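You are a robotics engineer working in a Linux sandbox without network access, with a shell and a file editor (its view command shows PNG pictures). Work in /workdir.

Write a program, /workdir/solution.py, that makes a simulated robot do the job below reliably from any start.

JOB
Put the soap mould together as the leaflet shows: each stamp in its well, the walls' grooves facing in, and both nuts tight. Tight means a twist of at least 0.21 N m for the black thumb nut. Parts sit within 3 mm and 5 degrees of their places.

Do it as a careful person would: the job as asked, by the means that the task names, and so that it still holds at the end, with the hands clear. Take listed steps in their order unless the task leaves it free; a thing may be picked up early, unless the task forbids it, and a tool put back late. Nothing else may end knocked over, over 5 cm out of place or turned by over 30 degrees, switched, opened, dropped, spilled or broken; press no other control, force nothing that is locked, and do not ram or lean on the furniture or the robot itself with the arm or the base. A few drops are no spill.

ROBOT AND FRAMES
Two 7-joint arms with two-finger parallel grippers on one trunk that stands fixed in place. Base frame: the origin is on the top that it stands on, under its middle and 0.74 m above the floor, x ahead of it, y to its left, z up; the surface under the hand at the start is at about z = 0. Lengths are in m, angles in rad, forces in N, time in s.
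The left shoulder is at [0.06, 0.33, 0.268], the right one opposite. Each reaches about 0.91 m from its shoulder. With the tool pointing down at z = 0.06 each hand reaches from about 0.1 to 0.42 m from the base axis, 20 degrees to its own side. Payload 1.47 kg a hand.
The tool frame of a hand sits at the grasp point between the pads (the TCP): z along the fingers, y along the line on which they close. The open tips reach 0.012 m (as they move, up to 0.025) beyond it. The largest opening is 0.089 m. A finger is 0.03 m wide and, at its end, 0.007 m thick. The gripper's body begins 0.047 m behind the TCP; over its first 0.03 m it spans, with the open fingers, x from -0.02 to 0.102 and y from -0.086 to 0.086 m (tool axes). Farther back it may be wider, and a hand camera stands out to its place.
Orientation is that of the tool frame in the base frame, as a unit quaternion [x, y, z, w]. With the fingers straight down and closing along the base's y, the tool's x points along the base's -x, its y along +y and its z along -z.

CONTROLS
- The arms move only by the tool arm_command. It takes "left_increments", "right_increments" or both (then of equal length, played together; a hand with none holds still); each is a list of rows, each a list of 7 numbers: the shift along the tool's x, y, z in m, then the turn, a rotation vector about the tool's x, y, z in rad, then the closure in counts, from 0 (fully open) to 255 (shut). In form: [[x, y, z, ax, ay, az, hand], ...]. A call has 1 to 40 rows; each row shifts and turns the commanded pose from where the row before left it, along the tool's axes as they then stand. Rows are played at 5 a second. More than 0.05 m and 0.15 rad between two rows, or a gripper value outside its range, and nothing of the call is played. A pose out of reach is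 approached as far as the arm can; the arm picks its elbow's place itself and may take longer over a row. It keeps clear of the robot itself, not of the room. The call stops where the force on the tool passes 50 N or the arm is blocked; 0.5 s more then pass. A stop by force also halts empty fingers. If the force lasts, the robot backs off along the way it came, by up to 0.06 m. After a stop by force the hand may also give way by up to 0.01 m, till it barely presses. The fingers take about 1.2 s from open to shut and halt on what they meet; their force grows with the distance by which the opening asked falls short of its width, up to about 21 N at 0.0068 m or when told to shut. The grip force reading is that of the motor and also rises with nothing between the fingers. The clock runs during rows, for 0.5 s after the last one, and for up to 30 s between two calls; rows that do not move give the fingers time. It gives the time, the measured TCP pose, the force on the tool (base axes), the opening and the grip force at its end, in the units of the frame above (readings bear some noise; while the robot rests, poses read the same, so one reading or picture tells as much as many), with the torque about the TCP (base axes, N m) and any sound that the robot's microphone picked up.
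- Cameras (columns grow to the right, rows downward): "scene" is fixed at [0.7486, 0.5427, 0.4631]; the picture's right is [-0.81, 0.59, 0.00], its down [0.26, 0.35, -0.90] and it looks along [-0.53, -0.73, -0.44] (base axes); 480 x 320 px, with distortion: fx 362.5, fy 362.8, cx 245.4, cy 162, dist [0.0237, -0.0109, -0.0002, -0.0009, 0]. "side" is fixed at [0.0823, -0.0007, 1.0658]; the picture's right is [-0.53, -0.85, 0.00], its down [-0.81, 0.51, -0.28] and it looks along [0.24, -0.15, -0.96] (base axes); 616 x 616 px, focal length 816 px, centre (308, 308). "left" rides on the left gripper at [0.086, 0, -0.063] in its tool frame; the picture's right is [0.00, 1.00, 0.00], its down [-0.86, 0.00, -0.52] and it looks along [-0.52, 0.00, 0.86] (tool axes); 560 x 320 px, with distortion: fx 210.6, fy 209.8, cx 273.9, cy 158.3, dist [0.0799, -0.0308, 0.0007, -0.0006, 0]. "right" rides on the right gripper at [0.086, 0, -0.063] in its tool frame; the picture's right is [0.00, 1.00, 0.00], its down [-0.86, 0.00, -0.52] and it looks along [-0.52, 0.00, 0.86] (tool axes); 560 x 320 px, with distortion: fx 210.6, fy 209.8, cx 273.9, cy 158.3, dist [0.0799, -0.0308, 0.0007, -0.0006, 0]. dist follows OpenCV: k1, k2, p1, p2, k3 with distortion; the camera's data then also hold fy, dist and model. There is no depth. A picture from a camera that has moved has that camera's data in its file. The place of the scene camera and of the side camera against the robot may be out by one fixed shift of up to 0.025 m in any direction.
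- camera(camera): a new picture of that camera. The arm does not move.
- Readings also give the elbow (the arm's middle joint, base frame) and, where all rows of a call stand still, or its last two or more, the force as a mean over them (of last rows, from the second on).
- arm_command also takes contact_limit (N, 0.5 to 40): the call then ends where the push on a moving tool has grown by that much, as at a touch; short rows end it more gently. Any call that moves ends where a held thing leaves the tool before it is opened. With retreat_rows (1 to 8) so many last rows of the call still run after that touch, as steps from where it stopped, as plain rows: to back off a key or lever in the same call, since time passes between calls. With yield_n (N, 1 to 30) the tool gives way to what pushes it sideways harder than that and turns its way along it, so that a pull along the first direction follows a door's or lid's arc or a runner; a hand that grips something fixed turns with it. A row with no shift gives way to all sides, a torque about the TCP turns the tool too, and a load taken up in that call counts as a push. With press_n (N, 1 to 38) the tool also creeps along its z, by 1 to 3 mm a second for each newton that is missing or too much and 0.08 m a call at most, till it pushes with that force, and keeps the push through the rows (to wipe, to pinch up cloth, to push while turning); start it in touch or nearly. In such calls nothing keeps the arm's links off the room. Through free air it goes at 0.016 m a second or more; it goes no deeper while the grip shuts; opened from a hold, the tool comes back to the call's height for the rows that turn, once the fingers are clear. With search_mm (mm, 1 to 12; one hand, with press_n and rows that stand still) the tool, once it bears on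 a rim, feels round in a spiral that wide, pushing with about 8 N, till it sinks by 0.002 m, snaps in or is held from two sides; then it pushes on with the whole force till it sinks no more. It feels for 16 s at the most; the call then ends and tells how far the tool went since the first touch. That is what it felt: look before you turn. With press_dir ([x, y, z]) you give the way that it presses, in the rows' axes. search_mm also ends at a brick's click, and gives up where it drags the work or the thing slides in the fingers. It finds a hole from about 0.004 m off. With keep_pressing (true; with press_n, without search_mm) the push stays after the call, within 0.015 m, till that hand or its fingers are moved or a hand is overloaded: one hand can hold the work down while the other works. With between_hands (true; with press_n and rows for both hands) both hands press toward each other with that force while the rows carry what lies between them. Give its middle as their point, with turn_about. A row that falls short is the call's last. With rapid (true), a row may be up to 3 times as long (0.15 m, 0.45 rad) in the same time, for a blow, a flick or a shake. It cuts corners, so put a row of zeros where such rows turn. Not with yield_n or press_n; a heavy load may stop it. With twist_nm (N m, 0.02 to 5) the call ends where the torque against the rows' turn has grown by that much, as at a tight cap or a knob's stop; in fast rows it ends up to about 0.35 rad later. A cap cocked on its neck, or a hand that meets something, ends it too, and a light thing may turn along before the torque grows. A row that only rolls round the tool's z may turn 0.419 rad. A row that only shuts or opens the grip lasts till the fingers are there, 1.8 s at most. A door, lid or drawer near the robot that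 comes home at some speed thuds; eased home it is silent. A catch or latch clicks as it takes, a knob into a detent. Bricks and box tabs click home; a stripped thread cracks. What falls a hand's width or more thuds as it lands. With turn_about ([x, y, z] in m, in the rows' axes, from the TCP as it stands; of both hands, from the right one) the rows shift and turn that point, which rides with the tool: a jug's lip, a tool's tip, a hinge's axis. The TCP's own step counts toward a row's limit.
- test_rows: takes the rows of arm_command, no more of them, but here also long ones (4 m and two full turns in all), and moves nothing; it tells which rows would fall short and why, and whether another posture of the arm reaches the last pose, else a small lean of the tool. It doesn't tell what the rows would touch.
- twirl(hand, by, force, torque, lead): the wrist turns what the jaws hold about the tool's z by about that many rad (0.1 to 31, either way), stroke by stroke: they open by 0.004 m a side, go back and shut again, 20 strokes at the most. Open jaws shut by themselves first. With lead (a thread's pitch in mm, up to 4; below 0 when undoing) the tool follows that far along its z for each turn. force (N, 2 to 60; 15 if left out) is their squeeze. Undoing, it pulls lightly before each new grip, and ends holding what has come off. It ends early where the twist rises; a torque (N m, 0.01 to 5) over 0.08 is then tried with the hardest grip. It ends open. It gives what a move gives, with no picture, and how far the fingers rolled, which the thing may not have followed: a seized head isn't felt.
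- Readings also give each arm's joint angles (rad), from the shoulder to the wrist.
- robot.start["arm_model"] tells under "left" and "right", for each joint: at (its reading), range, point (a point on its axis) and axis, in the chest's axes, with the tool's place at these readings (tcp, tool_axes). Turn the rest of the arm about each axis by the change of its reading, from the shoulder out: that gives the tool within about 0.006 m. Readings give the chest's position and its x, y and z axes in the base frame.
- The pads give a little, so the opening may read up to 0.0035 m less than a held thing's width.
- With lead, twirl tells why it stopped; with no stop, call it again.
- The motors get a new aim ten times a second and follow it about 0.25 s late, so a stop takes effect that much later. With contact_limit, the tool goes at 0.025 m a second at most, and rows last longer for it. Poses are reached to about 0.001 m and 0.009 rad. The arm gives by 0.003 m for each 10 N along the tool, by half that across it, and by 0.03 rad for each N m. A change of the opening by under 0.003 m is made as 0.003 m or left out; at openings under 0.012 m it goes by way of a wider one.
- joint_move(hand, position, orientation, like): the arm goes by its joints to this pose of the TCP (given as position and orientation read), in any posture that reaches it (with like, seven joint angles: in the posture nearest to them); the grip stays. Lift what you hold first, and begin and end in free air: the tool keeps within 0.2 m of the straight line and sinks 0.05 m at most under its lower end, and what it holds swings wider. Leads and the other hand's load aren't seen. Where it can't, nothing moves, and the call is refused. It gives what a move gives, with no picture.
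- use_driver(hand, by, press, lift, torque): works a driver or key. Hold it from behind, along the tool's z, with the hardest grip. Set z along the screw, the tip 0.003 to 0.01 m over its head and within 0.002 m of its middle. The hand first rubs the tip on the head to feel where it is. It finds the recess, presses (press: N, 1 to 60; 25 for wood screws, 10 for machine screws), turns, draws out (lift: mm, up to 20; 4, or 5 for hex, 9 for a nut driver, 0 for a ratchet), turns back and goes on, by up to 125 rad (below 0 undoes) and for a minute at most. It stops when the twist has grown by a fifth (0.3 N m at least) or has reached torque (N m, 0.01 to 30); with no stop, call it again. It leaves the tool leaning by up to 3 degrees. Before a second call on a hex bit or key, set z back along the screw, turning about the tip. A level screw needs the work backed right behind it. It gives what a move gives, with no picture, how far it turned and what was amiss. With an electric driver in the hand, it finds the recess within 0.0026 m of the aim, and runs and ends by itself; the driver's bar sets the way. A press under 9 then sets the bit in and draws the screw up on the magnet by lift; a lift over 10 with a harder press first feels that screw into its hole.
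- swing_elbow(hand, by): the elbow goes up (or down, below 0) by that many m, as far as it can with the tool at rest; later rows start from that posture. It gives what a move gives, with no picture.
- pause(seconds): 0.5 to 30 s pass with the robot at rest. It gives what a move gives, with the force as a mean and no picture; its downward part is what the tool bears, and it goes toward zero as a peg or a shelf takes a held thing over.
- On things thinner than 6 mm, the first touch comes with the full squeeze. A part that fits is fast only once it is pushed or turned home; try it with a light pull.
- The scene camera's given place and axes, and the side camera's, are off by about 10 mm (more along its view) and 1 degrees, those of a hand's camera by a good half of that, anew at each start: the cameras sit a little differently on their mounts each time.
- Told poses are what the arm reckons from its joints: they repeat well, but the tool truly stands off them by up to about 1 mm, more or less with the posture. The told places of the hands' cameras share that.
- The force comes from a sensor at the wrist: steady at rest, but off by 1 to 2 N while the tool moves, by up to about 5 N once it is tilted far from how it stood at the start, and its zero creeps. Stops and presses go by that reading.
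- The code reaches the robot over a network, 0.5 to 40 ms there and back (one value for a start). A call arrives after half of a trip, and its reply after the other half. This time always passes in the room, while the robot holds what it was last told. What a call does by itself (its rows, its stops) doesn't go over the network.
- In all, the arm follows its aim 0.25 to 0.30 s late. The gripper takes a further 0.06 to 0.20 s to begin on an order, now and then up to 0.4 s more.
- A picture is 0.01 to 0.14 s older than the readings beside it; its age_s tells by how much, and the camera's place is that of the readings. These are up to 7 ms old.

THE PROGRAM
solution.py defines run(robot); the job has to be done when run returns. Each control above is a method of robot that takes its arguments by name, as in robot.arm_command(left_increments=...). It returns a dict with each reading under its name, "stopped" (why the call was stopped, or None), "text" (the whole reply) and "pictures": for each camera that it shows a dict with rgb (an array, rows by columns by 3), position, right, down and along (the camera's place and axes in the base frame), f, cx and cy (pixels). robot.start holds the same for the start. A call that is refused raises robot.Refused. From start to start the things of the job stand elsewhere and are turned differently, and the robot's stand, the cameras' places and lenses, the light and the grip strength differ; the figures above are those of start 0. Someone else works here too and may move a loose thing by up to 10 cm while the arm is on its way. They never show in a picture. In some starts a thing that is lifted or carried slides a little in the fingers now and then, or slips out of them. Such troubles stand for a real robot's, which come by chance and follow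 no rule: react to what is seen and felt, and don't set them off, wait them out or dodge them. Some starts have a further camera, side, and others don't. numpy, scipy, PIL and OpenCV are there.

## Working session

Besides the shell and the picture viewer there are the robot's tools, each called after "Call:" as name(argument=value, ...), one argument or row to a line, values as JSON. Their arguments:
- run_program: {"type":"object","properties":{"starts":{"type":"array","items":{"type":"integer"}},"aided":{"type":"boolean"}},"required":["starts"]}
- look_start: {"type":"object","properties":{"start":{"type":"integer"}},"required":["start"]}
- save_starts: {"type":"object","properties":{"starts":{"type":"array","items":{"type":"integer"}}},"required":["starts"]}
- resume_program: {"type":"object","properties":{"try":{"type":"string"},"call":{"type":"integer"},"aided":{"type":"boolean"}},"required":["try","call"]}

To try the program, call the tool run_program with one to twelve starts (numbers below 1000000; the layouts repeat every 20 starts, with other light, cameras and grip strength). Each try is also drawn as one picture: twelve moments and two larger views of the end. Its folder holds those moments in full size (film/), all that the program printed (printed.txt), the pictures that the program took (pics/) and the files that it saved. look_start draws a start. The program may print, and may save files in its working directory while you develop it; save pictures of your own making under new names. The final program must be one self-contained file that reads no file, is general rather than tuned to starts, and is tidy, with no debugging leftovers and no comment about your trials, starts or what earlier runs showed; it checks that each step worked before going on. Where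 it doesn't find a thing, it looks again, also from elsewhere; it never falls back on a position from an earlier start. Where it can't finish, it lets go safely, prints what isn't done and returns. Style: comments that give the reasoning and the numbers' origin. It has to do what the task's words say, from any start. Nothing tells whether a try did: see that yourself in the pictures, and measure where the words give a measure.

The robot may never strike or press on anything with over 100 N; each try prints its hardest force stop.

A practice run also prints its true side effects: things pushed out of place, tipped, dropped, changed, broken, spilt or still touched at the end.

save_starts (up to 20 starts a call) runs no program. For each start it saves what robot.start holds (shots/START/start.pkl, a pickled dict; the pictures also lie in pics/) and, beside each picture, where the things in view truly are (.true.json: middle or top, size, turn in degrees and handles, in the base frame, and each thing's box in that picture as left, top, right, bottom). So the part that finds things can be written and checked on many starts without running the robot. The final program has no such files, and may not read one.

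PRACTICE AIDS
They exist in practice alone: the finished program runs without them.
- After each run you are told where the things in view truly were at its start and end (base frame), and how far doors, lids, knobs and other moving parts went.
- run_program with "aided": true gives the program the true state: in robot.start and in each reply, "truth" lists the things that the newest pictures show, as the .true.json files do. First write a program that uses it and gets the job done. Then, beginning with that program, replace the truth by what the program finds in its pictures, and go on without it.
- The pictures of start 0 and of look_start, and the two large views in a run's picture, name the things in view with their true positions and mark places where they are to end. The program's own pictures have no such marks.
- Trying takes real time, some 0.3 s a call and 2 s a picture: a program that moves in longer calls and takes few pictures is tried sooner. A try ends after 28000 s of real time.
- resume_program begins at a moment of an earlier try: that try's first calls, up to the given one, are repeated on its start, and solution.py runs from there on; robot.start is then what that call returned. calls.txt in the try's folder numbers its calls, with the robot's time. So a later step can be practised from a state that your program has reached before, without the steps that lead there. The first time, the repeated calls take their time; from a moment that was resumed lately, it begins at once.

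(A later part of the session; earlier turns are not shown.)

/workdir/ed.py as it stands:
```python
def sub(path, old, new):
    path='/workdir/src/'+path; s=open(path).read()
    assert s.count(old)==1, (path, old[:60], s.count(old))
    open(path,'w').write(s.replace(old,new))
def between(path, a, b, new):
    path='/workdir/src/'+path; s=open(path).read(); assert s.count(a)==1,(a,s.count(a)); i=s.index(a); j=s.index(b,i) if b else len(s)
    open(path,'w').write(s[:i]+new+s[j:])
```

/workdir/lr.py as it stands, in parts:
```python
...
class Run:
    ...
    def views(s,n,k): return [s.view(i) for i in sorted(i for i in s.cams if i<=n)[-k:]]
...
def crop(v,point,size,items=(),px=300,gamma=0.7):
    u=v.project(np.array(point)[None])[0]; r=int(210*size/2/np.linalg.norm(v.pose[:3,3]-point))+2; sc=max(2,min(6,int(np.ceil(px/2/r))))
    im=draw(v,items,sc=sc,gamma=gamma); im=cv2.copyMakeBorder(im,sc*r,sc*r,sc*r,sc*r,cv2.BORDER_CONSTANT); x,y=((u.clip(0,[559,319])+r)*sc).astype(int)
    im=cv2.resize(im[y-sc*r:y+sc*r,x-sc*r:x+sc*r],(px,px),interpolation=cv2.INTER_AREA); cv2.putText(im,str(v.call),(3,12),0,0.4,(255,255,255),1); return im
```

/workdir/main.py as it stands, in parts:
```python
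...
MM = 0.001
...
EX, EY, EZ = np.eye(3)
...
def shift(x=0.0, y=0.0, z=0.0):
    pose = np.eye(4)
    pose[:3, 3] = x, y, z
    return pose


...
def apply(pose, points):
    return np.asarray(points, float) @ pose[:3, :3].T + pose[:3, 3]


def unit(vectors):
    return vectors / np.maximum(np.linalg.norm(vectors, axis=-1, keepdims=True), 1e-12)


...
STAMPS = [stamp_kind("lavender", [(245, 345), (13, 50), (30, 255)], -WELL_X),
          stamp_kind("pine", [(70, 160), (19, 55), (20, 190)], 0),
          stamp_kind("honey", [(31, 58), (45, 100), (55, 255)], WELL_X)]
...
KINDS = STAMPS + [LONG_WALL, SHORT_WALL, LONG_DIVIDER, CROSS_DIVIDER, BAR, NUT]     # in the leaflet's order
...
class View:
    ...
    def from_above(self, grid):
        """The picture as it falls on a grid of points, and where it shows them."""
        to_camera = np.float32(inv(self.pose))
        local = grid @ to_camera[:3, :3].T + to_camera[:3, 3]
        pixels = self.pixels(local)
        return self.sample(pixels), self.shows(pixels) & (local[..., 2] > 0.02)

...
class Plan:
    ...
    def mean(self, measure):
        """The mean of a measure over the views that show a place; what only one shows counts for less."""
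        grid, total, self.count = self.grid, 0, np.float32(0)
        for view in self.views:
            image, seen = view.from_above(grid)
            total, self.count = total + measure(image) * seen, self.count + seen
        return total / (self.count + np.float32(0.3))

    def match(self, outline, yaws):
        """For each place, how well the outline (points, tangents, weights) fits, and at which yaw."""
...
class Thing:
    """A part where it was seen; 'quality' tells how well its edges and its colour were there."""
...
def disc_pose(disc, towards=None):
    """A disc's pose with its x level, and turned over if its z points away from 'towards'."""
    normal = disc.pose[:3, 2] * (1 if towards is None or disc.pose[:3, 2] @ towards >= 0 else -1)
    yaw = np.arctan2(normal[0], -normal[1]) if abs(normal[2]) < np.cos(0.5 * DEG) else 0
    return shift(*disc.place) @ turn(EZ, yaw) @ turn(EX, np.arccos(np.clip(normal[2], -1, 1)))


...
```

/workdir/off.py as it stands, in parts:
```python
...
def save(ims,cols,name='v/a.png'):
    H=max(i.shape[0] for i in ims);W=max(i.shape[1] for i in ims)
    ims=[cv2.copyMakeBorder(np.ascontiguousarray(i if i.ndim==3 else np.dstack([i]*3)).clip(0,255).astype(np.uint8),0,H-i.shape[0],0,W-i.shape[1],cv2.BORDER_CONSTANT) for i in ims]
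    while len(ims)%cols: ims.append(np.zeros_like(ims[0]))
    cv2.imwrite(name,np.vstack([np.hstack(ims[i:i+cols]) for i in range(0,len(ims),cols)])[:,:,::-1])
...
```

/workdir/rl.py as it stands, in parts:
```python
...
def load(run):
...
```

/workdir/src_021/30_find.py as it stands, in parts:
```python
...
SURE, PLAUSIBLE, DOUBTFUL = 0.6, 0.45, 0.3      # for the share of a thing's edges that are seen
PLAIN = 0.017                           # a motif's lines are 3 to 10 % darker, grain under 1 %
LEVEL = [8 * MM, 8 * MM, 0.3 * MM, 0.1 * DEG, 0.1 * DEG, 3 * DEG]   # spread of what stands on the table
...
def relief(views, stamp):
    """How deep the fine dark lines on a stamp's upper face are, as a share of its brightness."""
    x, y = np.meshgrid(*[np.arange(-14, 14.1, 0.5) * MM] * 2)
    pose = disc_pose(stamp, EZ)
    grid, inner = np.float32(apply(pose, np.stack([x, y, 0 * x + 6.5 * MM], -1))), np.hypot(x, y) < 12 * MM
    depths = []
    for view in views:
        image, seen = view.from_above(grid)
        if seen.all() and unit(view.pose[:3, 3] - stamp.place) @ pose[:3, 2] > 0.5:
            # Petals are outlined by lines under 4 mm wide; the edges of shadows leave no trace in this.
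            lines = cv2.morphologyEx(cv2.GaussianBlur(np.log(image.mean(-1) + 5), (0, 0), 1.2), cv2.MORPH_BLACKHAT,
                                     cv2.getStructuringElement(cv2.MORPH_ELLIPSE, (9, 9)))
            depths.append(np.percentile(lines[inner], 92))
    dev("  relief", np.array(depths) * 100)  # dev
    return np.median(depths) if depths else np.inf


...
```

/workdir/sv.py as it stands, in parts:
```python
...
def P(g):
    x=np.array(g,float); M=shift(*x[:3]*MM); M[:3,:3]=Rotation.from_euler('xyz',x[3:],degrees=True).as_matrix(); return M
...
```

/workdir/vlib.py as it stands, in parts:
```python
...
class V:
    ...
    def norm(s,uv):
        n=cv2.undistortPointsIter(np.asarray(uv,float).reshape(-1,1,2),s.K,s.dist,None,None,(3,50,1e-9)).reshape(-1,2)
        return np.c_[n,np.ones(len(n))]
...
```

```bash
cd /workdir && rm -f inject.txt; for r in 135 127; do echo == $r; grep -E "check|MISHAP|INJECT|relief|SOUND" runs/021_start$r/dev.txt | cut -c1-170; done
```

```text
== 135
86   relief [5.18 3.59]
117   check lavender stamp <-0.9 0.6 -0.0|r0.0 p1.2 y0.0> 0.79 266.23
117   relief [6.31 3.99 4.40]
123   relief [8.40 5.78]
131 MISHAP the lavender stamp is no longer where it was 
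145   relief [6.89 5.84]
176   check lavender stamp <-0.5 0.4 -0.5|r-2.0 p0.9 y-0.0> 0.92 184.47
176   relief [4.30 3.18 4.71]
182   relief [8.18 3.77]
195 INJECT 0.0352 1
198 MISHAP the pine stamp slipped out of the fingers <321.9 -36.7 131.8|r-0.0 p-0.0 y47.4>
217   relief [3.00 4.38 6.45 3.34 8.52 2.07]
225   check pine stamp <0.5 0.4 0.3|r0.7 p-0.8 y-0.0> 0.79 237.84
225   relief [3.77 5.17 6.22]
231   relief [7.71 2.85]
262   check pine stamp <-0.3 0.4 0.1|r-0.2 p0.1 y-0.0> 0.82 265.65
262   relief [9.01 7.29 5.58]
268   relief [4.44 2.71]
299   check honey stamp <0.5 -0.5 -1.9|r-1.9 p-4.8 y0.0> 0.72 198.07
299   relief [8.18 4.69 4.47]
299 MISHAP the honey stamp does not sit right 
306   relief [2.99 2.73]
314   check honey stamp <-0.3 -0.0 0.6|r1.7 p2.4 y0.1> 0.80 182.95
314   relief [1.91 4.41 3.28]
321   relief [5.22 1.30]
334 INJECT 0.0357 1
337 MISHAP the honey stamp slipped out of the fingers <478.6 -230.0 181.2|r-1.9 p16.5 y0.1>
356   relief [0.32 0.61 0.81 0.74 0.48]
368   relief [0.56 0.74 0.96 0.56]
415   check honey stamp <0.4 -0.7 0.4|r1.5 p2.1 y0.0> 0.83 181.87
415   relief [6.05 3.58 5.57]
459   check long wall <0.9 0.2 -0.2|r0.0 p-0.2 y0.1> 0.84 411.45
498   check long wall <-0.7 0.3 -0.3|r-0.5 p0.2 y0.0> 0.85 366.73
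516 INJECT 0.0099 0.90
519 MISHAP the short wall slipped out of the fingers <249.3 46.7 145.2|r-180.0 p0.1 y77.3>
583 INJECT 0.0099 0.65
586 MISHAP the short wall slipped out of the fingers <436.8 99.3 145.3|r-179.8 p0.0 y-102.7>
617 INJECT 0.0099 0.95
620 MISHAP the short wall slipped out of the fingers <422.2 -22.9 144.5|r-179.9 p-0.0 y-102.8>
673   check short wall <0.6 -0.3 0.2|r0.5 p-0.2 y0.2> 0.82 244.71
797 MISHAP the left hand may not go to [ 0.15 -0.13  0.15]: it found no way there; nothing moved 
849   check short wall <-0.2 -0.5 -0.9|r-0.4 p0.3 y0.3> 0.89 246.40
887   check long divider <1.0 -0.4 -0.1|r-180.0 p-0.1 y-0.4> 0.85 347.16
887 MISHAP the long divider does not sit right 
902   check long divider <-0.3 -0.7 -0.5|r-1.0 p-0.0 y-0.3> 0.83 403.66
939   check cross divider <-0.1 0.2 -0.2|r0.3 p0.1 y0.1> 0.87 174.15
976   check cross divider <0.8 -0.7 -0.1|r0.2 p-0.2 y-0.4> 0.89 180.04
1015   check clamp bar <0.6 0.1 -0.6|r-1.8 p0.2 y0.2> 0.74 623.84
1104   check thumb nut <-0.1 -0.3 -0.5|r0.6 p-1.2 y-0.0> 0.71 322.89
1193   check thumb nut <-0.0 0.3 -0.4|r0.3 p0.8 y0.0> 0.74 323.23
== 127
83   relief [8.58 3.21]
96 INJECT 0.0352 1
99 MISHAP the lavender stamp slipped out of the fingers <377.6 -74.2 132.4|r0.0 p-0.1 y41.9>
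118   relief [2.78 3.56 7.66 7.71 2.94 3.42]
126   check lavender stamp <-0.3 0.1 0.7|r-0.5 p0.3 y0.0> 0.77 208.20
126   relief [2.71 6.37 5.22]
132   relief [7.47 3.35]
163   check lavender stamp <-0.1 -0.2 0.1|r-0.0 p-1.2 y-0.0> 0.90 178.87
163   relief [8.11 5.23 5.60]
169   relief [11.13 7.39]
200   check pine stamp <-0.2 -0.4 -0.4|r0.4 p-0.7 y-0.0> 0.91 186.93
200   relief [7.79 4.54 6.31]
206   relief [10.34 4.40]
237   check pine stamp <0.3 -0.3 0.1|r-0.2 p-0.4 y0.0> 0.82 255.01
237   relief [6.14 7.70 6.81]
243   relief [6.56 2.20]
274   check honey stamp <-0.3 -0.5 0.8|r-0.0 p-0.3 y0.0> 0.85 256.79
274   relief [4.04 3.15 3.38]
280   relief [6.71 5.13]
311   check honey stamp <-0.0 -0.0 -0.1|r-0.7 p-0.0 y0.0> 0.80 236.65
311   relief [5.40 2.76 4.44]
358   check long wall <-0.1 -0.1 0.0|r-0.6 p-0.2 y-0.1> 0.82 412.98
395   check long wall <-0.8 -0.1 -0.6|r0.2 p0.0 y0.0> 0.83 395.85
470   check short wall <-0.2 -0.5 -0.2|r-0.2 p0.9 y-0.1> 0.78 240.43
510   check short wall <-0.4 -0.1 -0.7|r0.2 p0.6 y0.1> 0.81 220.85
546   check long divider <0.4 0.3 0.5|r179.8 p-0.4 y0.3> 0.80 359.86
546 MISHAP the long divider does not sit right 
562   check long divider <-0.3 0.5 0.1|r0.8 p0.0 y0.1> 0.88 343.12
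581 INJECT 0.0040 0.34
584 MISHAP the cross divider slipped out of the fingers <390.0 132.6 145.2|r0.2 p-0.0 y-89.8>
615 INJECT 0.0040 1
618 MISHAP the cross divider slipped out of the fingers <293.0 -119.8 145.6|r0.1 p-0.1 y-78.3>
651 MISHAP there is no way to take the cross divider where it lies 
657 MISHAP there is no way to take the cross divider where it lies 
689 MISHAP there is no way to take the cross divider where it lies 
695 MISHAP there is no way to take the cross divider where it lies 
727 MISHAP there is no way to take the cross divider where it lies 
733 MISHAP there is no way to take the cross divider where it lies 
765 MISHAP there is no way to take the cross divider where it lies 
771 MISHAP there is no way to take the cross divider where it lies 
803 MISHAP there is no way to take the cross divider where it lies 
809 MISHAP there is no way to take the cross divider where it lies 
841 MISHAP there is no way to take the cross divider where it lies 
847 MISHAP there is no way to take the cross divider where it lies 
879 MISHAP there is no way to take the cross divider where it lies 
885 MISHAP there is no way to take the cross divider where it lies 
```

```bash
cd /workdir && for r in 121 129 132 133; do echo == $r; grep -E "relief" runs/021_start$r/dev.txt | cut -c1-120 | head -40 | tr '\n' ';'; echo; done; cat t17.py; cat mot.py | head -50
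```

```text
== 121
83   relief [4.47 4.35];114   relief [5.32 3.36 2.70];120   relief [4.49 1.17];150   relief [4.11 3.80 2.54];156   relief [4.84 2.35];187   relief [3.87 2.84 3.28];193   relief [4.87 1.91];224   relief [4.93 3.73 2.70];230   relief [2.73 0.70];260   relief [1.95 1.36 1.42];272   relief [2.08 1.27 0.38 0.61];278   relief [0.54 0.88];290   relief [2.62 1.32 0.57 0.77];335   relief [0.31 0.27 0.19];347   relief [0.17 0.16 0.11 0.10];365   relief [0.00 0.14 0.11 0.06 0.15 0.11];377   relief [0.18 0.17 0.10 0.21];423   relief [1.17 1.22 1.31];435   relief [2.36 1.45 0.54 1.13];441   relief [0.42 0.99];453   relief [2.90 2.05 0.41 0.96];502   relief [];527   relief [];562   relief [1.70 3.99 1.16 1.68 1.13 1.07];574   relief [1.02 1.14 2.07 2.03];616   relief [0.00 0.71 0.73];628   relief [0.36 0.07 0.03 0.00];636   relief [0.13 0.11];648   relief [0.16 0.24 0.04 0.20];693   relief [1.38 1.35 1.78];705   relief [2.19 1.56 1.13 0.90];723   relief [0.34 0.77 2.78 0.87 0.65 1.52];735   relief [1.98 1.71 0.49 0.88];751   relief [0.36 0.81];763   relief [1.82 1.85 1.01 0.86];823   relief [3.10 0.84 0.08];835   relief [2.14 2.79 1.18 0.41];879   relief [0.03 0.76 0.70];891   relief [0.68 0.04 0.01 0.00];899   relief [0.10 0.15];
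== 129
83   relief [11.01 7.28];118   relief [7.05 6.94 4.50 7.14 5.66 7.09];126   relief [5.28 6.83 7.33];134   relief [10.86 7.47];165   relief [5.04 8.52 5.73];171   relief [5.83 2.09];181   relief [10.75 4.30];212   relief [6.46 6.89 7.07];218   relief [4.77 2.43];243   relief [4.95 1.89 1.75 5.03 4.24 5.45];253   relief [5.66 1.42];278   relief [4.21 1.71 2.46 4.70 5.52 4.34];305   relief [7.23 8.91];336   relief [7.19 7.29 7.45];344   relief [6.45 1.97];360   relief [6.75 2.16];391   relief [3.72 3.55 4.23];397   relief [6.29 3.90];428   relief [7.19 3.51 3.68];
== 132
83   relief [9.22 6.27];116   relief [6.30 6.70 4.75];122   relief [7.22 3.60];144   relief [8.07 4.02];175   relief [4.76 5.08 5.08];181   relief [8.17 3.37];212   relief [5.87 6.09 5.62];218   relief [9.92 2.68];249   relief [6.45 5.47 6.16];255   relief [5.70 1.75];290   relief [4.72];296   relief [5.47];314   relief [4.00 4.56];320   relief [5.19];338   relief [4.07 3.62];344   relief [6.57];362   relief [6.15 5.70];368   relief [6.30];386   relief [5.99 7.03];392   relief [5.81];410   relief [6.14 5.39];416   relief [5.44];434   relief [5.57 5.01];440   relief [5.67];458   relief [5.85 4.86];
== 133
158   relief [6.09 4.50];193   relief [3.33 3.50 4.27 2.59 9.31 8.21];223   relief [9.77 6.30 5.73];229   relief [7.71 3.66];260   relief [4.85 5.73 5.89];266   relief [10.73 5.41];297   relief [7.88 4.71 6.30];303   relief [12.28 3.76];334   relief [9.50 10.46 7.71];340   relief [7.25 3.76];371   relief [3.55 3.49 4.02];377   relief [7.19 2.71];408   relief [6.66 3.14 3.65];
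# new measure() + relief() on the inspect views of run 020, against truth
from t15 import *
for s in map(int,sys.argv[1:]):
    J=bench(s); J.boards = find_fixture(J.overview, RACK, FELT) + find_fixture(J.overview, TRAY, FELT); J.bin=find_fixture(J.overview, BIN, BIN_TOP)
    K={k.name:k for k in KINDS}; T=truth(s%20); H={h.name:h for h in J.hands}
    J.loose=[Thing(K[n],p) for n,p in pickle.load(open(f'/tmp/loose{s}.pkl','rb'))]
    d=glob.glob(f'runs/020_start{s}*')[0]
    log=dev.read(d,1100); FHs={n:FH(n) for n in H}; cams={}
    for n in H: FHs[n].mount=H[n].mount
    for i,(name,kw,r) in enumerate(log):
        for k in H:
            if k+'_opening' in r: FHs[k].opening=r[k+'_opening']; FHs[k].pose=shift(*r[k+'_position'])
        if name=='camera': cams[i]=(kw['camera'],FHs[kw['camera']].opening,FHs[kw['camera']].pose)
    def view(i):
        n,o,p=cams[i]; H[n].opening=o; H[n].pose=p; return View(log[i][2]['pictures'][n],H[n])
    last=None; errs=[]; rel=[]
    for l in open(d+'/dev.txt'):
        m=re.match(r'(\d+) +measure (\w+ \w+) .* -> '+pat,l)
        if m: last=(K[m.group(2)],P(m.groups()[2:]))
        m=re.match(r'(\d+) (direct|handover) ',l)
        if not m or int(m.group(1))>=len(log): continue
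        n=int(m.group(1)); V=[view(i) for i in sorted(i for i in cams if i<=n)[-2:]]; kind,pose=last
        th=next((t for t in J.loose if t.kind is kind and np.linalg.norm(t.place-pose[:3,3])<0.015),None)
        if th is None: th=Thing(kind,pose); J.loose.append(th)
        J.refresh(V,th.place.copy())
        if th not in J.loose:
            th2=next((t for t in J.loose if t.kind is kind and np.linalg.norm(t.place-pose[:3,3])<0.015),None)
            print(' ',s,n,kind.name,'lost in refresh; again:',th2 and dev.fmt(th2.pose))
            if not th2: continue
            th=th2
        J.measure(th,V,afresh=True); J.loose.remove(th)
        c=min((x for x in T if kind.name.split()[-1] in x['name']),key=lambda x:np.linalg.norm(np.array(x['centre'])-th.place))
        e=(th.place-c['centre'])*1000; tilt=np.degrees(th.tilt); tt=c['tilt'] or 0
        r=relief(V,th) if kind in STAMPS else 1
        if kind in STAMPS: rel.append(round(float(r)*100,1))
        if np.linalg.norm(e)>20:
            if kind is not NUT: print(' ',s,n,kind.name,'moved',dev.fmt(th.pose),round(th.quality,2))
            else: print(' ',s,n,'nut2',dev.fmt(th.pose),round(th.quality,2))
        else:
            errs.append(np.linalg.norm(e))
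            if np.linalg.norm(e)>2 or abs(min(tilt,180-tilt)-min(tt,180-tt))>5 or th.quality<0.55: print(' ',s,n,kind.name,e.round(1),'tilt',round(tilt),tt,'q',round(th.quality,2))
    print(s,'mean err',round(np.mean(errs),2),'relief',rel,flush=True); del log
# crops of the stamps' upper faces at the first measure of each pick
from sv import *
import sys
def crops(run):
    d=glob.glob(f'runs/{run}*')[0]; items=[]
    for l in open(d+'/dev.txt'):
        m=re.match(r'(\d+)   measure ([a-z]+ stamp) .* -> '+pat+r' (\S+)',l)
        if m: items.append((int(m.group(1)),m.group(2),P(m.groups()[2:8]),float(m.group(9))))
    V,B,L=survey(run,upto=max(i[0] for i in items)); out=[]; last=-99
    for c,name,pose,q in items:
        if c-last>12 and q>0.66 and pose[2,2]>0.8:
            vs=[v for v in V if v.call<=c][-2:]; out.append((run,c,name,pose,vs))
        last=c
    return out
if __name__=='__main__':
    data=[]
    for s in STARTS: data+=crops(f'020_start{s}')
    for d in data:
        for v in d[4]: v.raw=None
    pickle.dump(data,open('/tmp/mot.pkl','wb'))
    t=np.arange(-20,20.1,0.5)*MM; x,y=np.meshgrid(t,t,indexing='ij'); out=[]
    for run,c,name,pose,vs in data:
        g=np.float32(apply(pose,np.stack([x,y,0*x+6.5*MM],-1)))
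        ims=[v.from_above(g)[0] for v in vs]; out.append(np.hstack([im*170/np.percentile(im.max(-1)[20:60,20:60],80) for im in ims]))
    save(out,10); print(len(out))
```

```bash
cd /workdir && export OMP_NUM_THREADS=1 OPENBLAS_NUM_THREADS=1 && cat > t22.py <<'EOF'
# collect ortho crops of stamps for which relief was evaluated (run 021), labelled by hand later
from lr import *
data=[]
for s in (121,135):
    R=Run(f'021_start{s}',910 if s==121 else 420); J=R.J; pose=None; name=None; prev=0
    for l in R.lines:
        n=int(l.split()[0])
        if n>=len(R.log): break
        m=re.match(r'\d+ +measure (\w+ stamp) .* -> '+pat,l)
        if m: name=m.group(1); pose=P(m.groups()[1:])
        m=re.match(r'\d+ +check (\w+ stamp) '+pat,l)
        if m:
            name=m.group(1); k=next(k for k in KINDS if k.name==name); v=R.views(n,2); h=v[-1].hand
            mid=np.mean([(x.pose@shift(z=0.19))[:3,3] for x in v],0)
            pose=min((J.bases[h]@q for q in k.seats),key=lambda p:np.linalg.norm(p[:3,3]-mid))@P(m.groups()[1:])
        m=re.match(r'\d+ +relief \[(.*)\]',l)
        if m and 'honey' in name and m.group(1):
            k=len(m.group(1).split()); V=R.views(n,min(k,4))
            t=np.arange(-20,20.1,0.5)*MM; x,y=np.meshgrid(t,t,indexing='ij')
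            p=disc_pose(Thing(STAMPS[2],pose),EZ); g=np.float32(apply(p,np.stack([x,y,0*x+6.5*MM],-1)))
            data.append((s,n,[v.from_above(g)[0] for v in V],[unit(v.pose[:3,3]-p[:3,3])@p[:3,2] for v in V],m.group(1)))
    del R
pickle.dump(data,open('/tmp/hon.pkl','wb'))
out=[]
for s,n,ims,c,r in data:
    ims=[cv2.resize(im*200/np.percentile(im.max(-1)[20:60,20:60],80),None,fx=1.25,fy=1.25) for im in ims]; ims+=[0*ims[0]]*(4-len(ims))
    im=np.hstack(ims).clip(0,255).astype(np.uint8); cv2.putText(im,f'{s} {n}',(2,12),0,0.4,(255,255,255),1); out.append(im)
save(out,3); print(len(out))
EOF
python t22.py
```

```text
38
```

View /workdir/v/a.png

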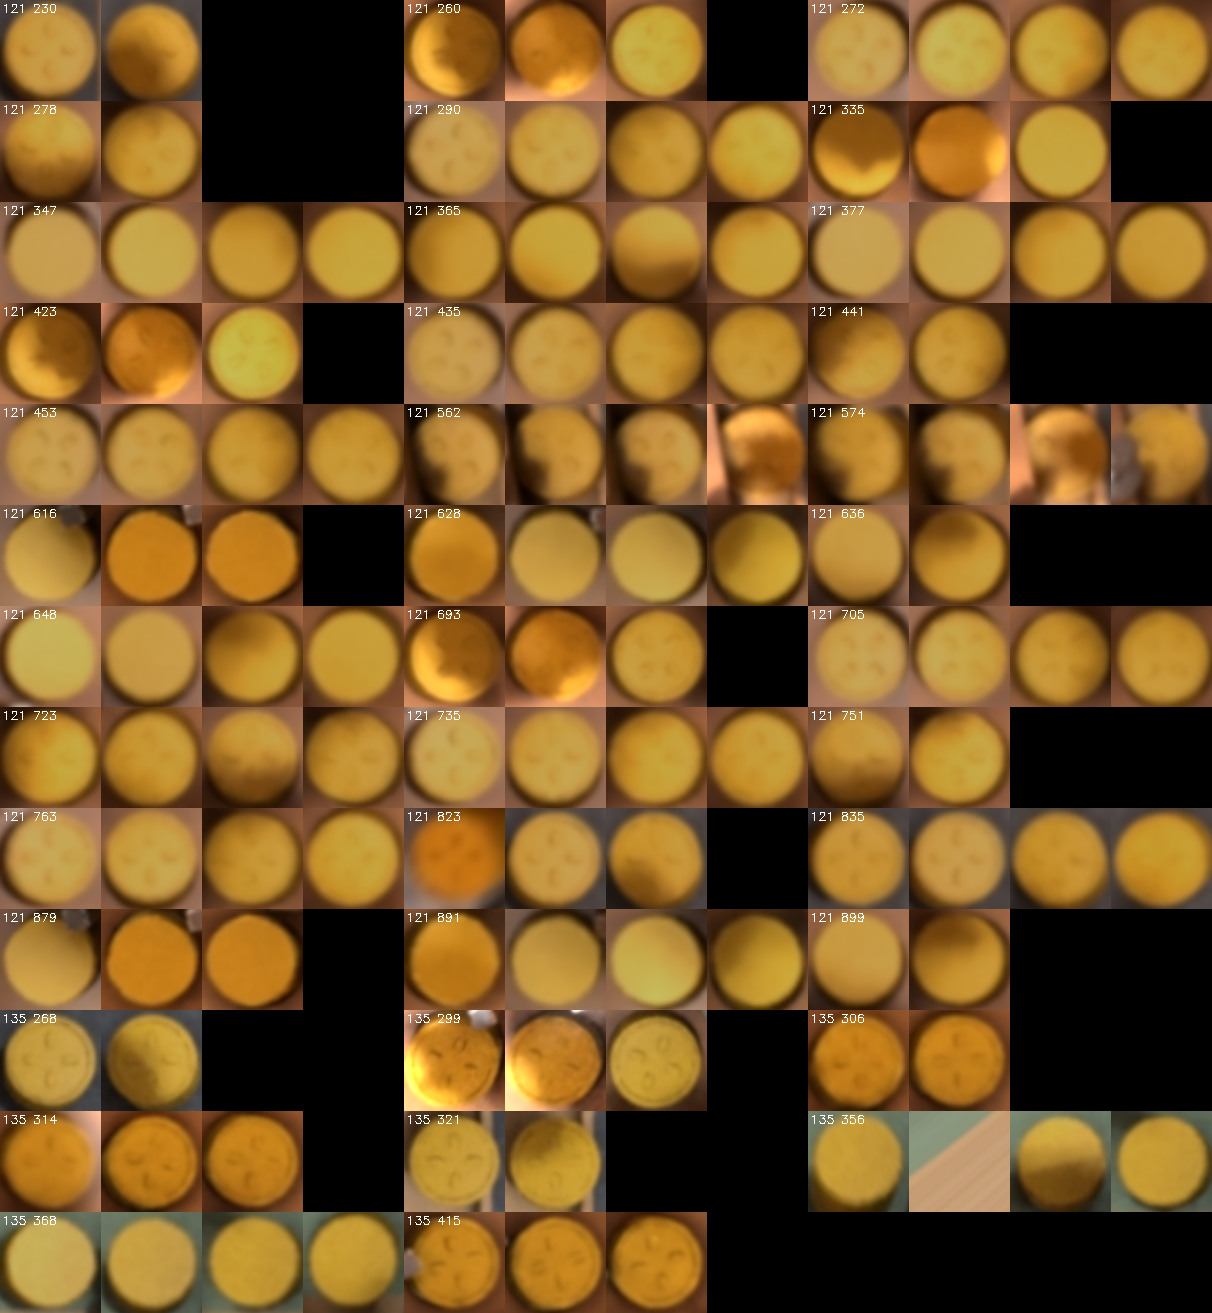

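```bash
cd /workdir && export OMP_NUM_THREADS=1 OPENBLAS_NUM_THREADS=1 && ls /tmp/*.pkl | head -30; cat > t23.py <<'EOF'
import pickle,numpy as np,cv2,itertools
D=pickle.load(open('/tmp/hon.pkl','rb'))
plain={(121,n) for n in (335,347,365,377,616,628,636,648,879,891,899)}|{(135,356),(135,368)}
t=np.arange(-20,20.1,0.5); x,y=np.meshgrid(t,t,indexing='ij'); r=np.hypot(x,y)
res=[]
for ch,sig,el,pc,R in itertools.product(('mean','rg','r','g'),(1.2,1.8,2.4),(7,9,13),(92,96,98.5),(10,12)):
    def m(im):
        a=im.mean(-1) if ch=='mean' else im[...,:2].mean(-1) if ch=='rg' else im[...,0] if ch=='r' else im[...,1]
        l=cv2.morphologyEx(cv2.GaussianBlur(np.log(a+5),(0,0),sig),cv2.MORPH_BLACKHAT,cv2.getStructuringElement(cv2.MORPH_ELLIPSE,(el,el)))
        return np.percentile(l[r<R],pc)*100
    mo=[];pl=[]
    for s,n,ims,c,_ in D:
        v=sorted(m(im) for im,cc in zip(ims,c) if cc>0.5 and not (n==356 and im is ims[1]))
        if len(v)>=4: (pl if (s,n) in plain else mo).append(v[-1])
        elif (s,n) in plain: pl.append(v[-1])
    res.append((min(mo)/max(pl),min(mo),max(pl),ch,sig,el,pc,R))
for z in sorted(res,reverse=True)[:14]: print(np.round(z[:3],2),z[3:])
print([ (np.round(z[:3],2),z[3:]) for z in res if z[3:]==('mean',1.2,9,92,12)])
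EOF
python t23.py
```

```text
/tmp/hon.pkl
/tmp/loose102.pkl
/tmp/loose103.pkl
/tmp/loose104.pkl
/tmp/loose105.pkl
/tmp/loose106.pkl
/tmp/loose107.pkl
/tmp/loose108.pkl
/tmp/loose110.pkl
/tmp/loose111.pkl
/tmp/loose114.pkl
/tmp/loose116.pkl
/tmp/loose118.pkl
/tmp/mot.pkl
/tmp/nutsets.pkl
[2.38 3.06 1.29] ('mean', 1.8, 13, 96, 10)
[2.35 2.4  1.02] ('g', 2.4, 13, 96, 10)
[2.33 2.67 1.14] ('mean', 2.4, 13, 96, 10)
[2.19 2.97 1.36] ('g', 1.8, 13, 96, 10)
[2.17 1.84 0.85] ('rg', 2.4, 13, 96, 10)
[2.09 3.25 1.55] ('mean', 2.4, 13, 98.5, 12)
[2.09 1.41 0.67] ('mean', 2.4, 13, 92, 10)
[2.08 1.4  0.67] ('g', 2.4, 13, 92, 10)
[2.07 2.22 1.07] ('rg', 1.8, 13, 96, 10)
[2.07 3.34 1.61] ('mean', 1.2, 13, 96, 10)
[2.06 1.05 0.51] ('rg', 2.4, 13, 92, 10)
[2.04 2.05 1.  ] ('mean', 2.4, 13, 96, 12)
[2.04 1.81 0.89] ('g', 1.8, 13, 92, 10)
[2.   1.14 0.57] ('g', 1.8, 7, 98.5, 10)
[(array([0.93, 0.84, 0.9 ], dtype=float32), ('mean', 1.2, 9, 92, 12))]
```

```bash
cd /workdir && export OMP_NUM_THREADS=1 OPENBLAS_NUM_THREADS=1 && python - <<'EOF'
from ed import *
sub('src/30_find.py','PLAIN = 0.017                           # a motif\'s lines are 3 to 10 % darker, grain under 1 %','PLAIN = 0.016                           # a motif\'s lines are over 3 % darker even if blurred, grain about 1 %')
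sub('src/30_find.py','np.hypot(x, y) < 12 * MM','np.hypot(x, y) < 10 * MM')
sub('src/30_find.py','lines under 4 mm wide','lines under 6 mm wide')
sub('src/30_find.py','(0, 0), 1.2), cv2.MORPH_BLACKHAT','(0, 0), 1.8), cv2.MORPH_BLACKHAT')
sub('src/30_find.py','MORPH_ELLIPSE, (9, 9)','MORPH_ELLIPSE, (13, 13)')
sub('src/30_find.py','lines[inner], 92','lines[inner], 96')
sub('src/30_find.py','return np.median(depths) if depths else np.inf','return max(depths, default=np.inf)')
sub('src/30_find.py','''on a stamp's upper face are, as a share of its brightness."""''','''on a stamp's upper face are in the best view, as a share of its brightness."""''')
EOF
sh build.sh; python - <<'EOF'
from sv import *
dev.quiet=True
D=pickle.load(open('/tmp/mot.pkl','rb')); K={k.name:k for k in KINDS}
print(sorted((round(float(relief(vs,Thing(K[name],pose)))*100,1),name[0]) for run,c,name,pose,vs in D)[:20],len(D))
EOF
for r in 129 132 133; do echo == $r; grep -E "MISHAP|INJECT|found|spare|handover" runs/021_start$r/dev.txt | cut -c1-190 | awk '$1>80' | head -32; done
```

```text
[(2.1, 'h'), (2.2, 'h'), (2.4, 'l'), (2.5, 'h'), (2.6, 'h'), (2.7, 'h'), (2.8, 'h'), (3.0, 'l'), (3.1, 'h'), (3.1, 'h'), (3.1, 'l'), (3.2, 'h'), (3.3, 'h'), (3.3, 'h'), (3.4, 'h'), (3.4, 'h'), (3.4, 'h'), (3.4, 'h'), (3.4, 'l'), (3.5, 'h')] 73
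== 129
96 INJECT 0.0352 1
99 MISHAP the lavender stamp slipped out of the fingers <382.5 51.2 131.9|r0.1 p0.1 y44.9>
112 found lavender stamp 1 <382.9 52.4 34.6|r0.6 p-0.2 y0.0> 0.86
174 MISHAP the left hand may not go to [ 0.19 -0.24  0.15]: it found no way there; nothing moved 
221 MISHAP the left hand may not go to [ 0.19 -0.24  0.15]: it found no way there; nothing moved 
236 found pine stamp 1 <191.2 -238.4 12.0|r-1.0 p-18.3 y0.2> 0.78
246 MISHAP the left hand may not go to [ 0.19 -0.24  0.15]: it found no way there; nothing moved 
256 MISHAP the left hand may not go to [ 0.19 -0.24  0.15]: it found no way there; nothing moved 
271 found pine stamp 1 <191.0 -238.3 11.4|r-0.4 p-17.9 y0.1> 0.78
278 spare pine stamp <7.4 0.0 23.8|r180.0 p36.0 y-0.0> <190.4 -236.3 37.3|r175.0 p17.6 y10.1> <204.0 50.7 46.8|r180.0 p11.0 y90.0>
352 MISHAP the honey stamp is no longer where it was 
360 found honey stamp 1 <472.8 -218.2 15.2|r0.5 p1.5 y0.0> 0.92
492 INJECT 0.0099 0.58
495 MISHAP the long wall slipped out of the fingers <358.0 118.4 145.0|r0.2 p-0.1 y89.9>
508 found long wall 1 <496.0 187.8 0.6|r-88.6 p-0.1 y-90.4> 0.47
514 found long wall 1
526 found long wall 1 <469.8 57.6 80.3|r-46.9 p-0.0 y-90.0> 0.48
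532 found long wall 1
544 found long wall 1 <495.3 37.8 2.6|r-97.4 p-0.2 y-90.1> 0.46
550 found long wall 1
593 found long wall 1 <310.1 425.3 27.0|r0.7 p-0.0 y0.0> 0.49
600 found long wall 1 <369.3 431.6 14.8|r-3.1 p0.2 y-0.2> 0.48
606 found long wall 1
618 found long wall 1 <321.2 433.8 23.5|r-153.5 p-0.0 y-179.9> 0.54
624 MISHAP there is no way to take the long wall where it lies 
630 MISHAP there is no way to take the long wall where it lies 
642 found long wall 1 <311.2 434.0 23.9|r-152.7 p0.1 y179.9> 0.52
648 MISHAP there is no way to take the long wall where it lies 
654 MISHAP there is no way to take the long wall where it lies 
666 found long wall 1 <309.8 436.1 21.2|r-144.0 p0.1 y-180.0> 0.52
672 MISHAP there is no way to take the long wall where it lies 
678 MISHAP there is no way to take the long wall where it lies 
== 132
130 MISHAP the lavender stamp is no longer where it was 
138 found lavender stamp 1 <213.6 -348.7 14.4|r-1.1 p2.1 y-0.0> 0.89
268 INJECT 0.0356 0.59
271 MISHAP the honey stamp slipped out of the fingers <328.6 -180.7 132.6|r-0.1 p0.1 y45.3>
284 found honey stamp 1 <364.1 -225.8 22.3|r66.0 p-1.1 y43.2> 0.61
290 MISHAP there is no way to take the honey stamp where it lies 
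296 MISHAP there is no way to take the honey stamp where it lies 
308 found honey stamp 1 <364.4 -225.8 22.3|r65.6 p-2.4 y40.8> 0.60
314 MISHAP there is no way to take the honey stamp where it lies 
320 MISHAP there is no way to take the honey stamp where it lies 
332 found honey stamp 1 <363.2 -225.7 22.2|r69.3 p-1.7 y42.3> 0.65
338 MISHAP there is no way to take the honey stamp where it lies 
344 MISHAP there is no way to take the honey stamp where it lies 
356 found honey stamp 1 <363.1 -226.0 21.8|r68.1 p-1.5 y43.0> 0.65
362 MISHAP there is no way to take the honey stamp where it lies 
368 MISHAP there is no way to take the honey stamp where it lies 
380 found honey stamp 1 <363.2 -225.9 22.0|r68.7 p-2.0 y42.4> 0.62
386 MISHAP there is no way to take the honey stamp where it lies 
392 MISHAP there is no way to take the honey stamp where it lies 
404 found honey stamp 1 <363.2 -225.5 22.0|r69.2 p-1.7 y42.6> 0.65
410 MISHAP there is no way to take the honey stamp where it lies 
416 MISHAP there is no way to take the honey stamp where it lies 
428 found honey stamp 1 <363.1 -225.6 21.8|r69.6 p-1.3 y43.2> 0.65
434 MISHAP there is no way to take the honey stamp where it lies 
440 MISHAP there is no way to take the honey stamp where it lies 
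452 found honey stamp 1 <362.9 -225.4 21.5|r70.7 p-1.2 y43.4> 0.68
458 MISHAP there is no way to take the honey stamp where it lies 
== 133
150 found lavender stamp 2 <234.9 -214.1 7.1|r-0.7 p0.2 y-0.0> 0.83 <306.9 -266.1 15.4|r-1.2 p0.5 y-0.0> 0.81
150 found pine stamp 2 <379.1 -266.1 15.1|r-1.1 p-0.7 y0.0> 0.81 <388.0 -323.9 15.1|r-0.1 p-0.1 y-0.0> 0.75
150 found honey stamp 2 <448.8 -252.9 15.4|r-0.4 p-0.4 y0.0> 0.84 <450.8 -335.9 15.5|r-0.8 p-0.7 y0.0> 0.79
150 found long wall 2 <235.3 226.8 28.1|r-0.5 p0.2 y-98.3> 0.73 <281.6 245.5 28.9|r-0.1 p0.4 y90.0> 0.70
150 found short wall 2 <386.0 309.3 28.0|r-0.9 p0.0 y90.0> 0.73 <385.8 181.4 27.5|r-0.8 p-0.2 y90.0> 0.65
150 found long divider 1 <333.6 245.3 28.6|r-0.1 p0.2 y89.8> 0.70
150 found cross divider 2 <438.0 312.8 27.4|r-0.3 p0.2 y89.7> 0.70 <438.0 176.9 28.3|r-0.4 p1.0 y90.0> 0.55
150 found clamp bar 1 <350.1 -398.7 22.1|r-2.0 p0.0 y0.0> 0.81
150 found thumb nut 2 <352.6 -484.4 9.2|r1.1 p0.3 y0.0> 0.81 <232.1 -315.9 16.6|r-0.1 p-1.4 y-0.0> 0.77
152 no view the right hand may not go to [ 0.24 -0.21  0.14]: it found no way there; nothing moved
171 INJECT 0.0352 0.79
174 MISHAP the lavender stamp slipped out of the fingers <364.1 -39.3 132.5|r0.0 p-0.1 y44.3>
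187 found lavender stamp 1 <363.8 -39.1 40.1|r-0.2 p-0.7 y-91.2> 0.92
505 INJECT 0.0100 0.16
508 MISHAP the short wall slipped out of the fingers <382.4 157.9 144.5|r0.5 p-0.3 y89.9>
521 found short wall 1 <457.0 306.7 17.6|r-90.3 p0.3 y-90.1> 0.56
527 found short wall 1 <415.5 145.9 9.1|r-90.2 p0.3 y-90.0> 0.50
527 found cross divider 1 <439.6 178.2 27.4|r9.9 p-0.2 y90.0> 0.68
563 MISHAP there is no way to take the short wall where it lies 
569 MISHAP there is no way to take the short wall where it lies 
581 found short wall 1 <449.5 -6.8 55.5|r-29.8 p-0.6 y-90.7> 0.51
600 MISHAP the fingers did not get the short wall 
621 MISHAP the fingers did not get the short wall 
636 found short wall 1 <438.3 -27.5 69.9|r-158.1 p-0.7 y-90.6> 0.53
654 MISHAP the fingers did not get the short wall 
669 MISHAP the short wall lies otherwise than it seemed 
683 found short wall 1 <287.3 111.7 21.5|r-165.9 p-7.7 y-2.0> 0.57
690 found short wall 1 <417.9 148.3 19.2|r68.8 p-0.1 y90.5> 0.84
696 found short wall 1 <415.9 150.5 7.8|r-91.5 p2.4 y-90.9> 0.59
696 MISHAP there is no way to take the short wall where it lies 
702 MISHAP there is no way to take the short wall where it lies 
714 found short wall 1 <417.3 148.3 20.7|r65.0 p-0.1 y89.8> 0.56Traceback (most recent call last):
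  File "<stdin>", line 2, in <module>
  File "/workdir/ed.py", line 2, in sub
    path='/workdir/src/'+path; s=open(path).read()
                                 ~~~~^^^^^^
FileNotFoundError: [Errno 2] No such file or directory: '/workdir/src/src/30_find.py'
```

```bash
cd /workdir && export OMP_NUM_THREADS=1 OPENBLAS_NUM_THREADS=1 && cat ed.py && python - <<'EOF'
from ed import *
sub('30_find.py','PLAIN = 0.017                           # a motif\'s lines are 3 to 10 % darker, grain under 1 %','PLAIN = 0.016                           # a motif\'s lines are over 3 % darker even if blurred, grain about 1 %')
sub('30_find.py','np.hypot(x, y) < 12 * MM','np.hypot(x, y) < 10 * MM')
sub('30_find.py','lines under 4 mm wide','lines under 6 mm wide')
sub('30_find.py','(0, 0), 1.2), cv2.MORPH_BLACKHAT','(0, 0), 1.8), cv2.MORPH_BLACKHAT')
sub('30_find.py','MORPH_ELLIPSE, (9, 9)','MORPH_ELLIPSE, (13, 13)')
sub('30_find.py','lines[inner], 92','lines[inner], 96')
sub('30_find.py','return np.median(depths) if depths else np.inf','return max(depths, default=np.inf)')
sub('30_find.py','''on a stamp's upper face are, as a share of its brightness."""''','''on a stamp's upper face are in the best view, as a share of its brightness."""''')
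EOF
sh build.sh; python - <<'EOF'
from sv import *
dev.quiet=True
D=pickle.load(open('/tmp/mot.pkl','rb')); K={k.name:k for k in KINDS}
print(sorted((round(float(relief(vs,Thing(K[name],pose)))*100,1),name[0]) for run,c,name,pose,vs in D)[:12],len(D))
EOF
cat > t24.py <<'EOF'
from lr import *
out=[]
for s,n,pt,size in ((129,508,(0.384,0.117,0.04),0.26),(133,521,(0.417,0.148,0.02),0.18),(132,284,(0.362,-0.225,0.02),0.12),(127,631,(0.293,-0.122,0.06),0.2)):
    R=Run(f'021_start{s}',n)
    out+=[crop(v,pt,size,px=320) for v in R.views(n,4)]
    del R
save(out,4)
EOF
python t24.py
```

```text
def sub(path, old, new):
    path='/workdir/src/'+path; s=open(path).read()
    assert s.count(old)==1, (path, old[:60], s.count(old))
    open(path,'w').write(s.replace(old,new))
def between(path, a, b, new):
    path='/workdir/src/'+path; s=open(path).read(); assert s.count(a)==1,(a,s.count(a)); i=s.index(a); j=s.index(b,i) if b else len(s)
    open(path,'w').write(s[:i]+new+s[j:])
[(4.4, 'h'), (4.4, 'l'), (5.4, 'l'), (5.7, 'h'), (5.7, 'l'), (5.9, 'h'), (6.1, 'l'), (6.3, 'h'), (6.3, 'l'), (6.3, 'l'), (6.5, 'h'), (6.7, 'h')] 73
```

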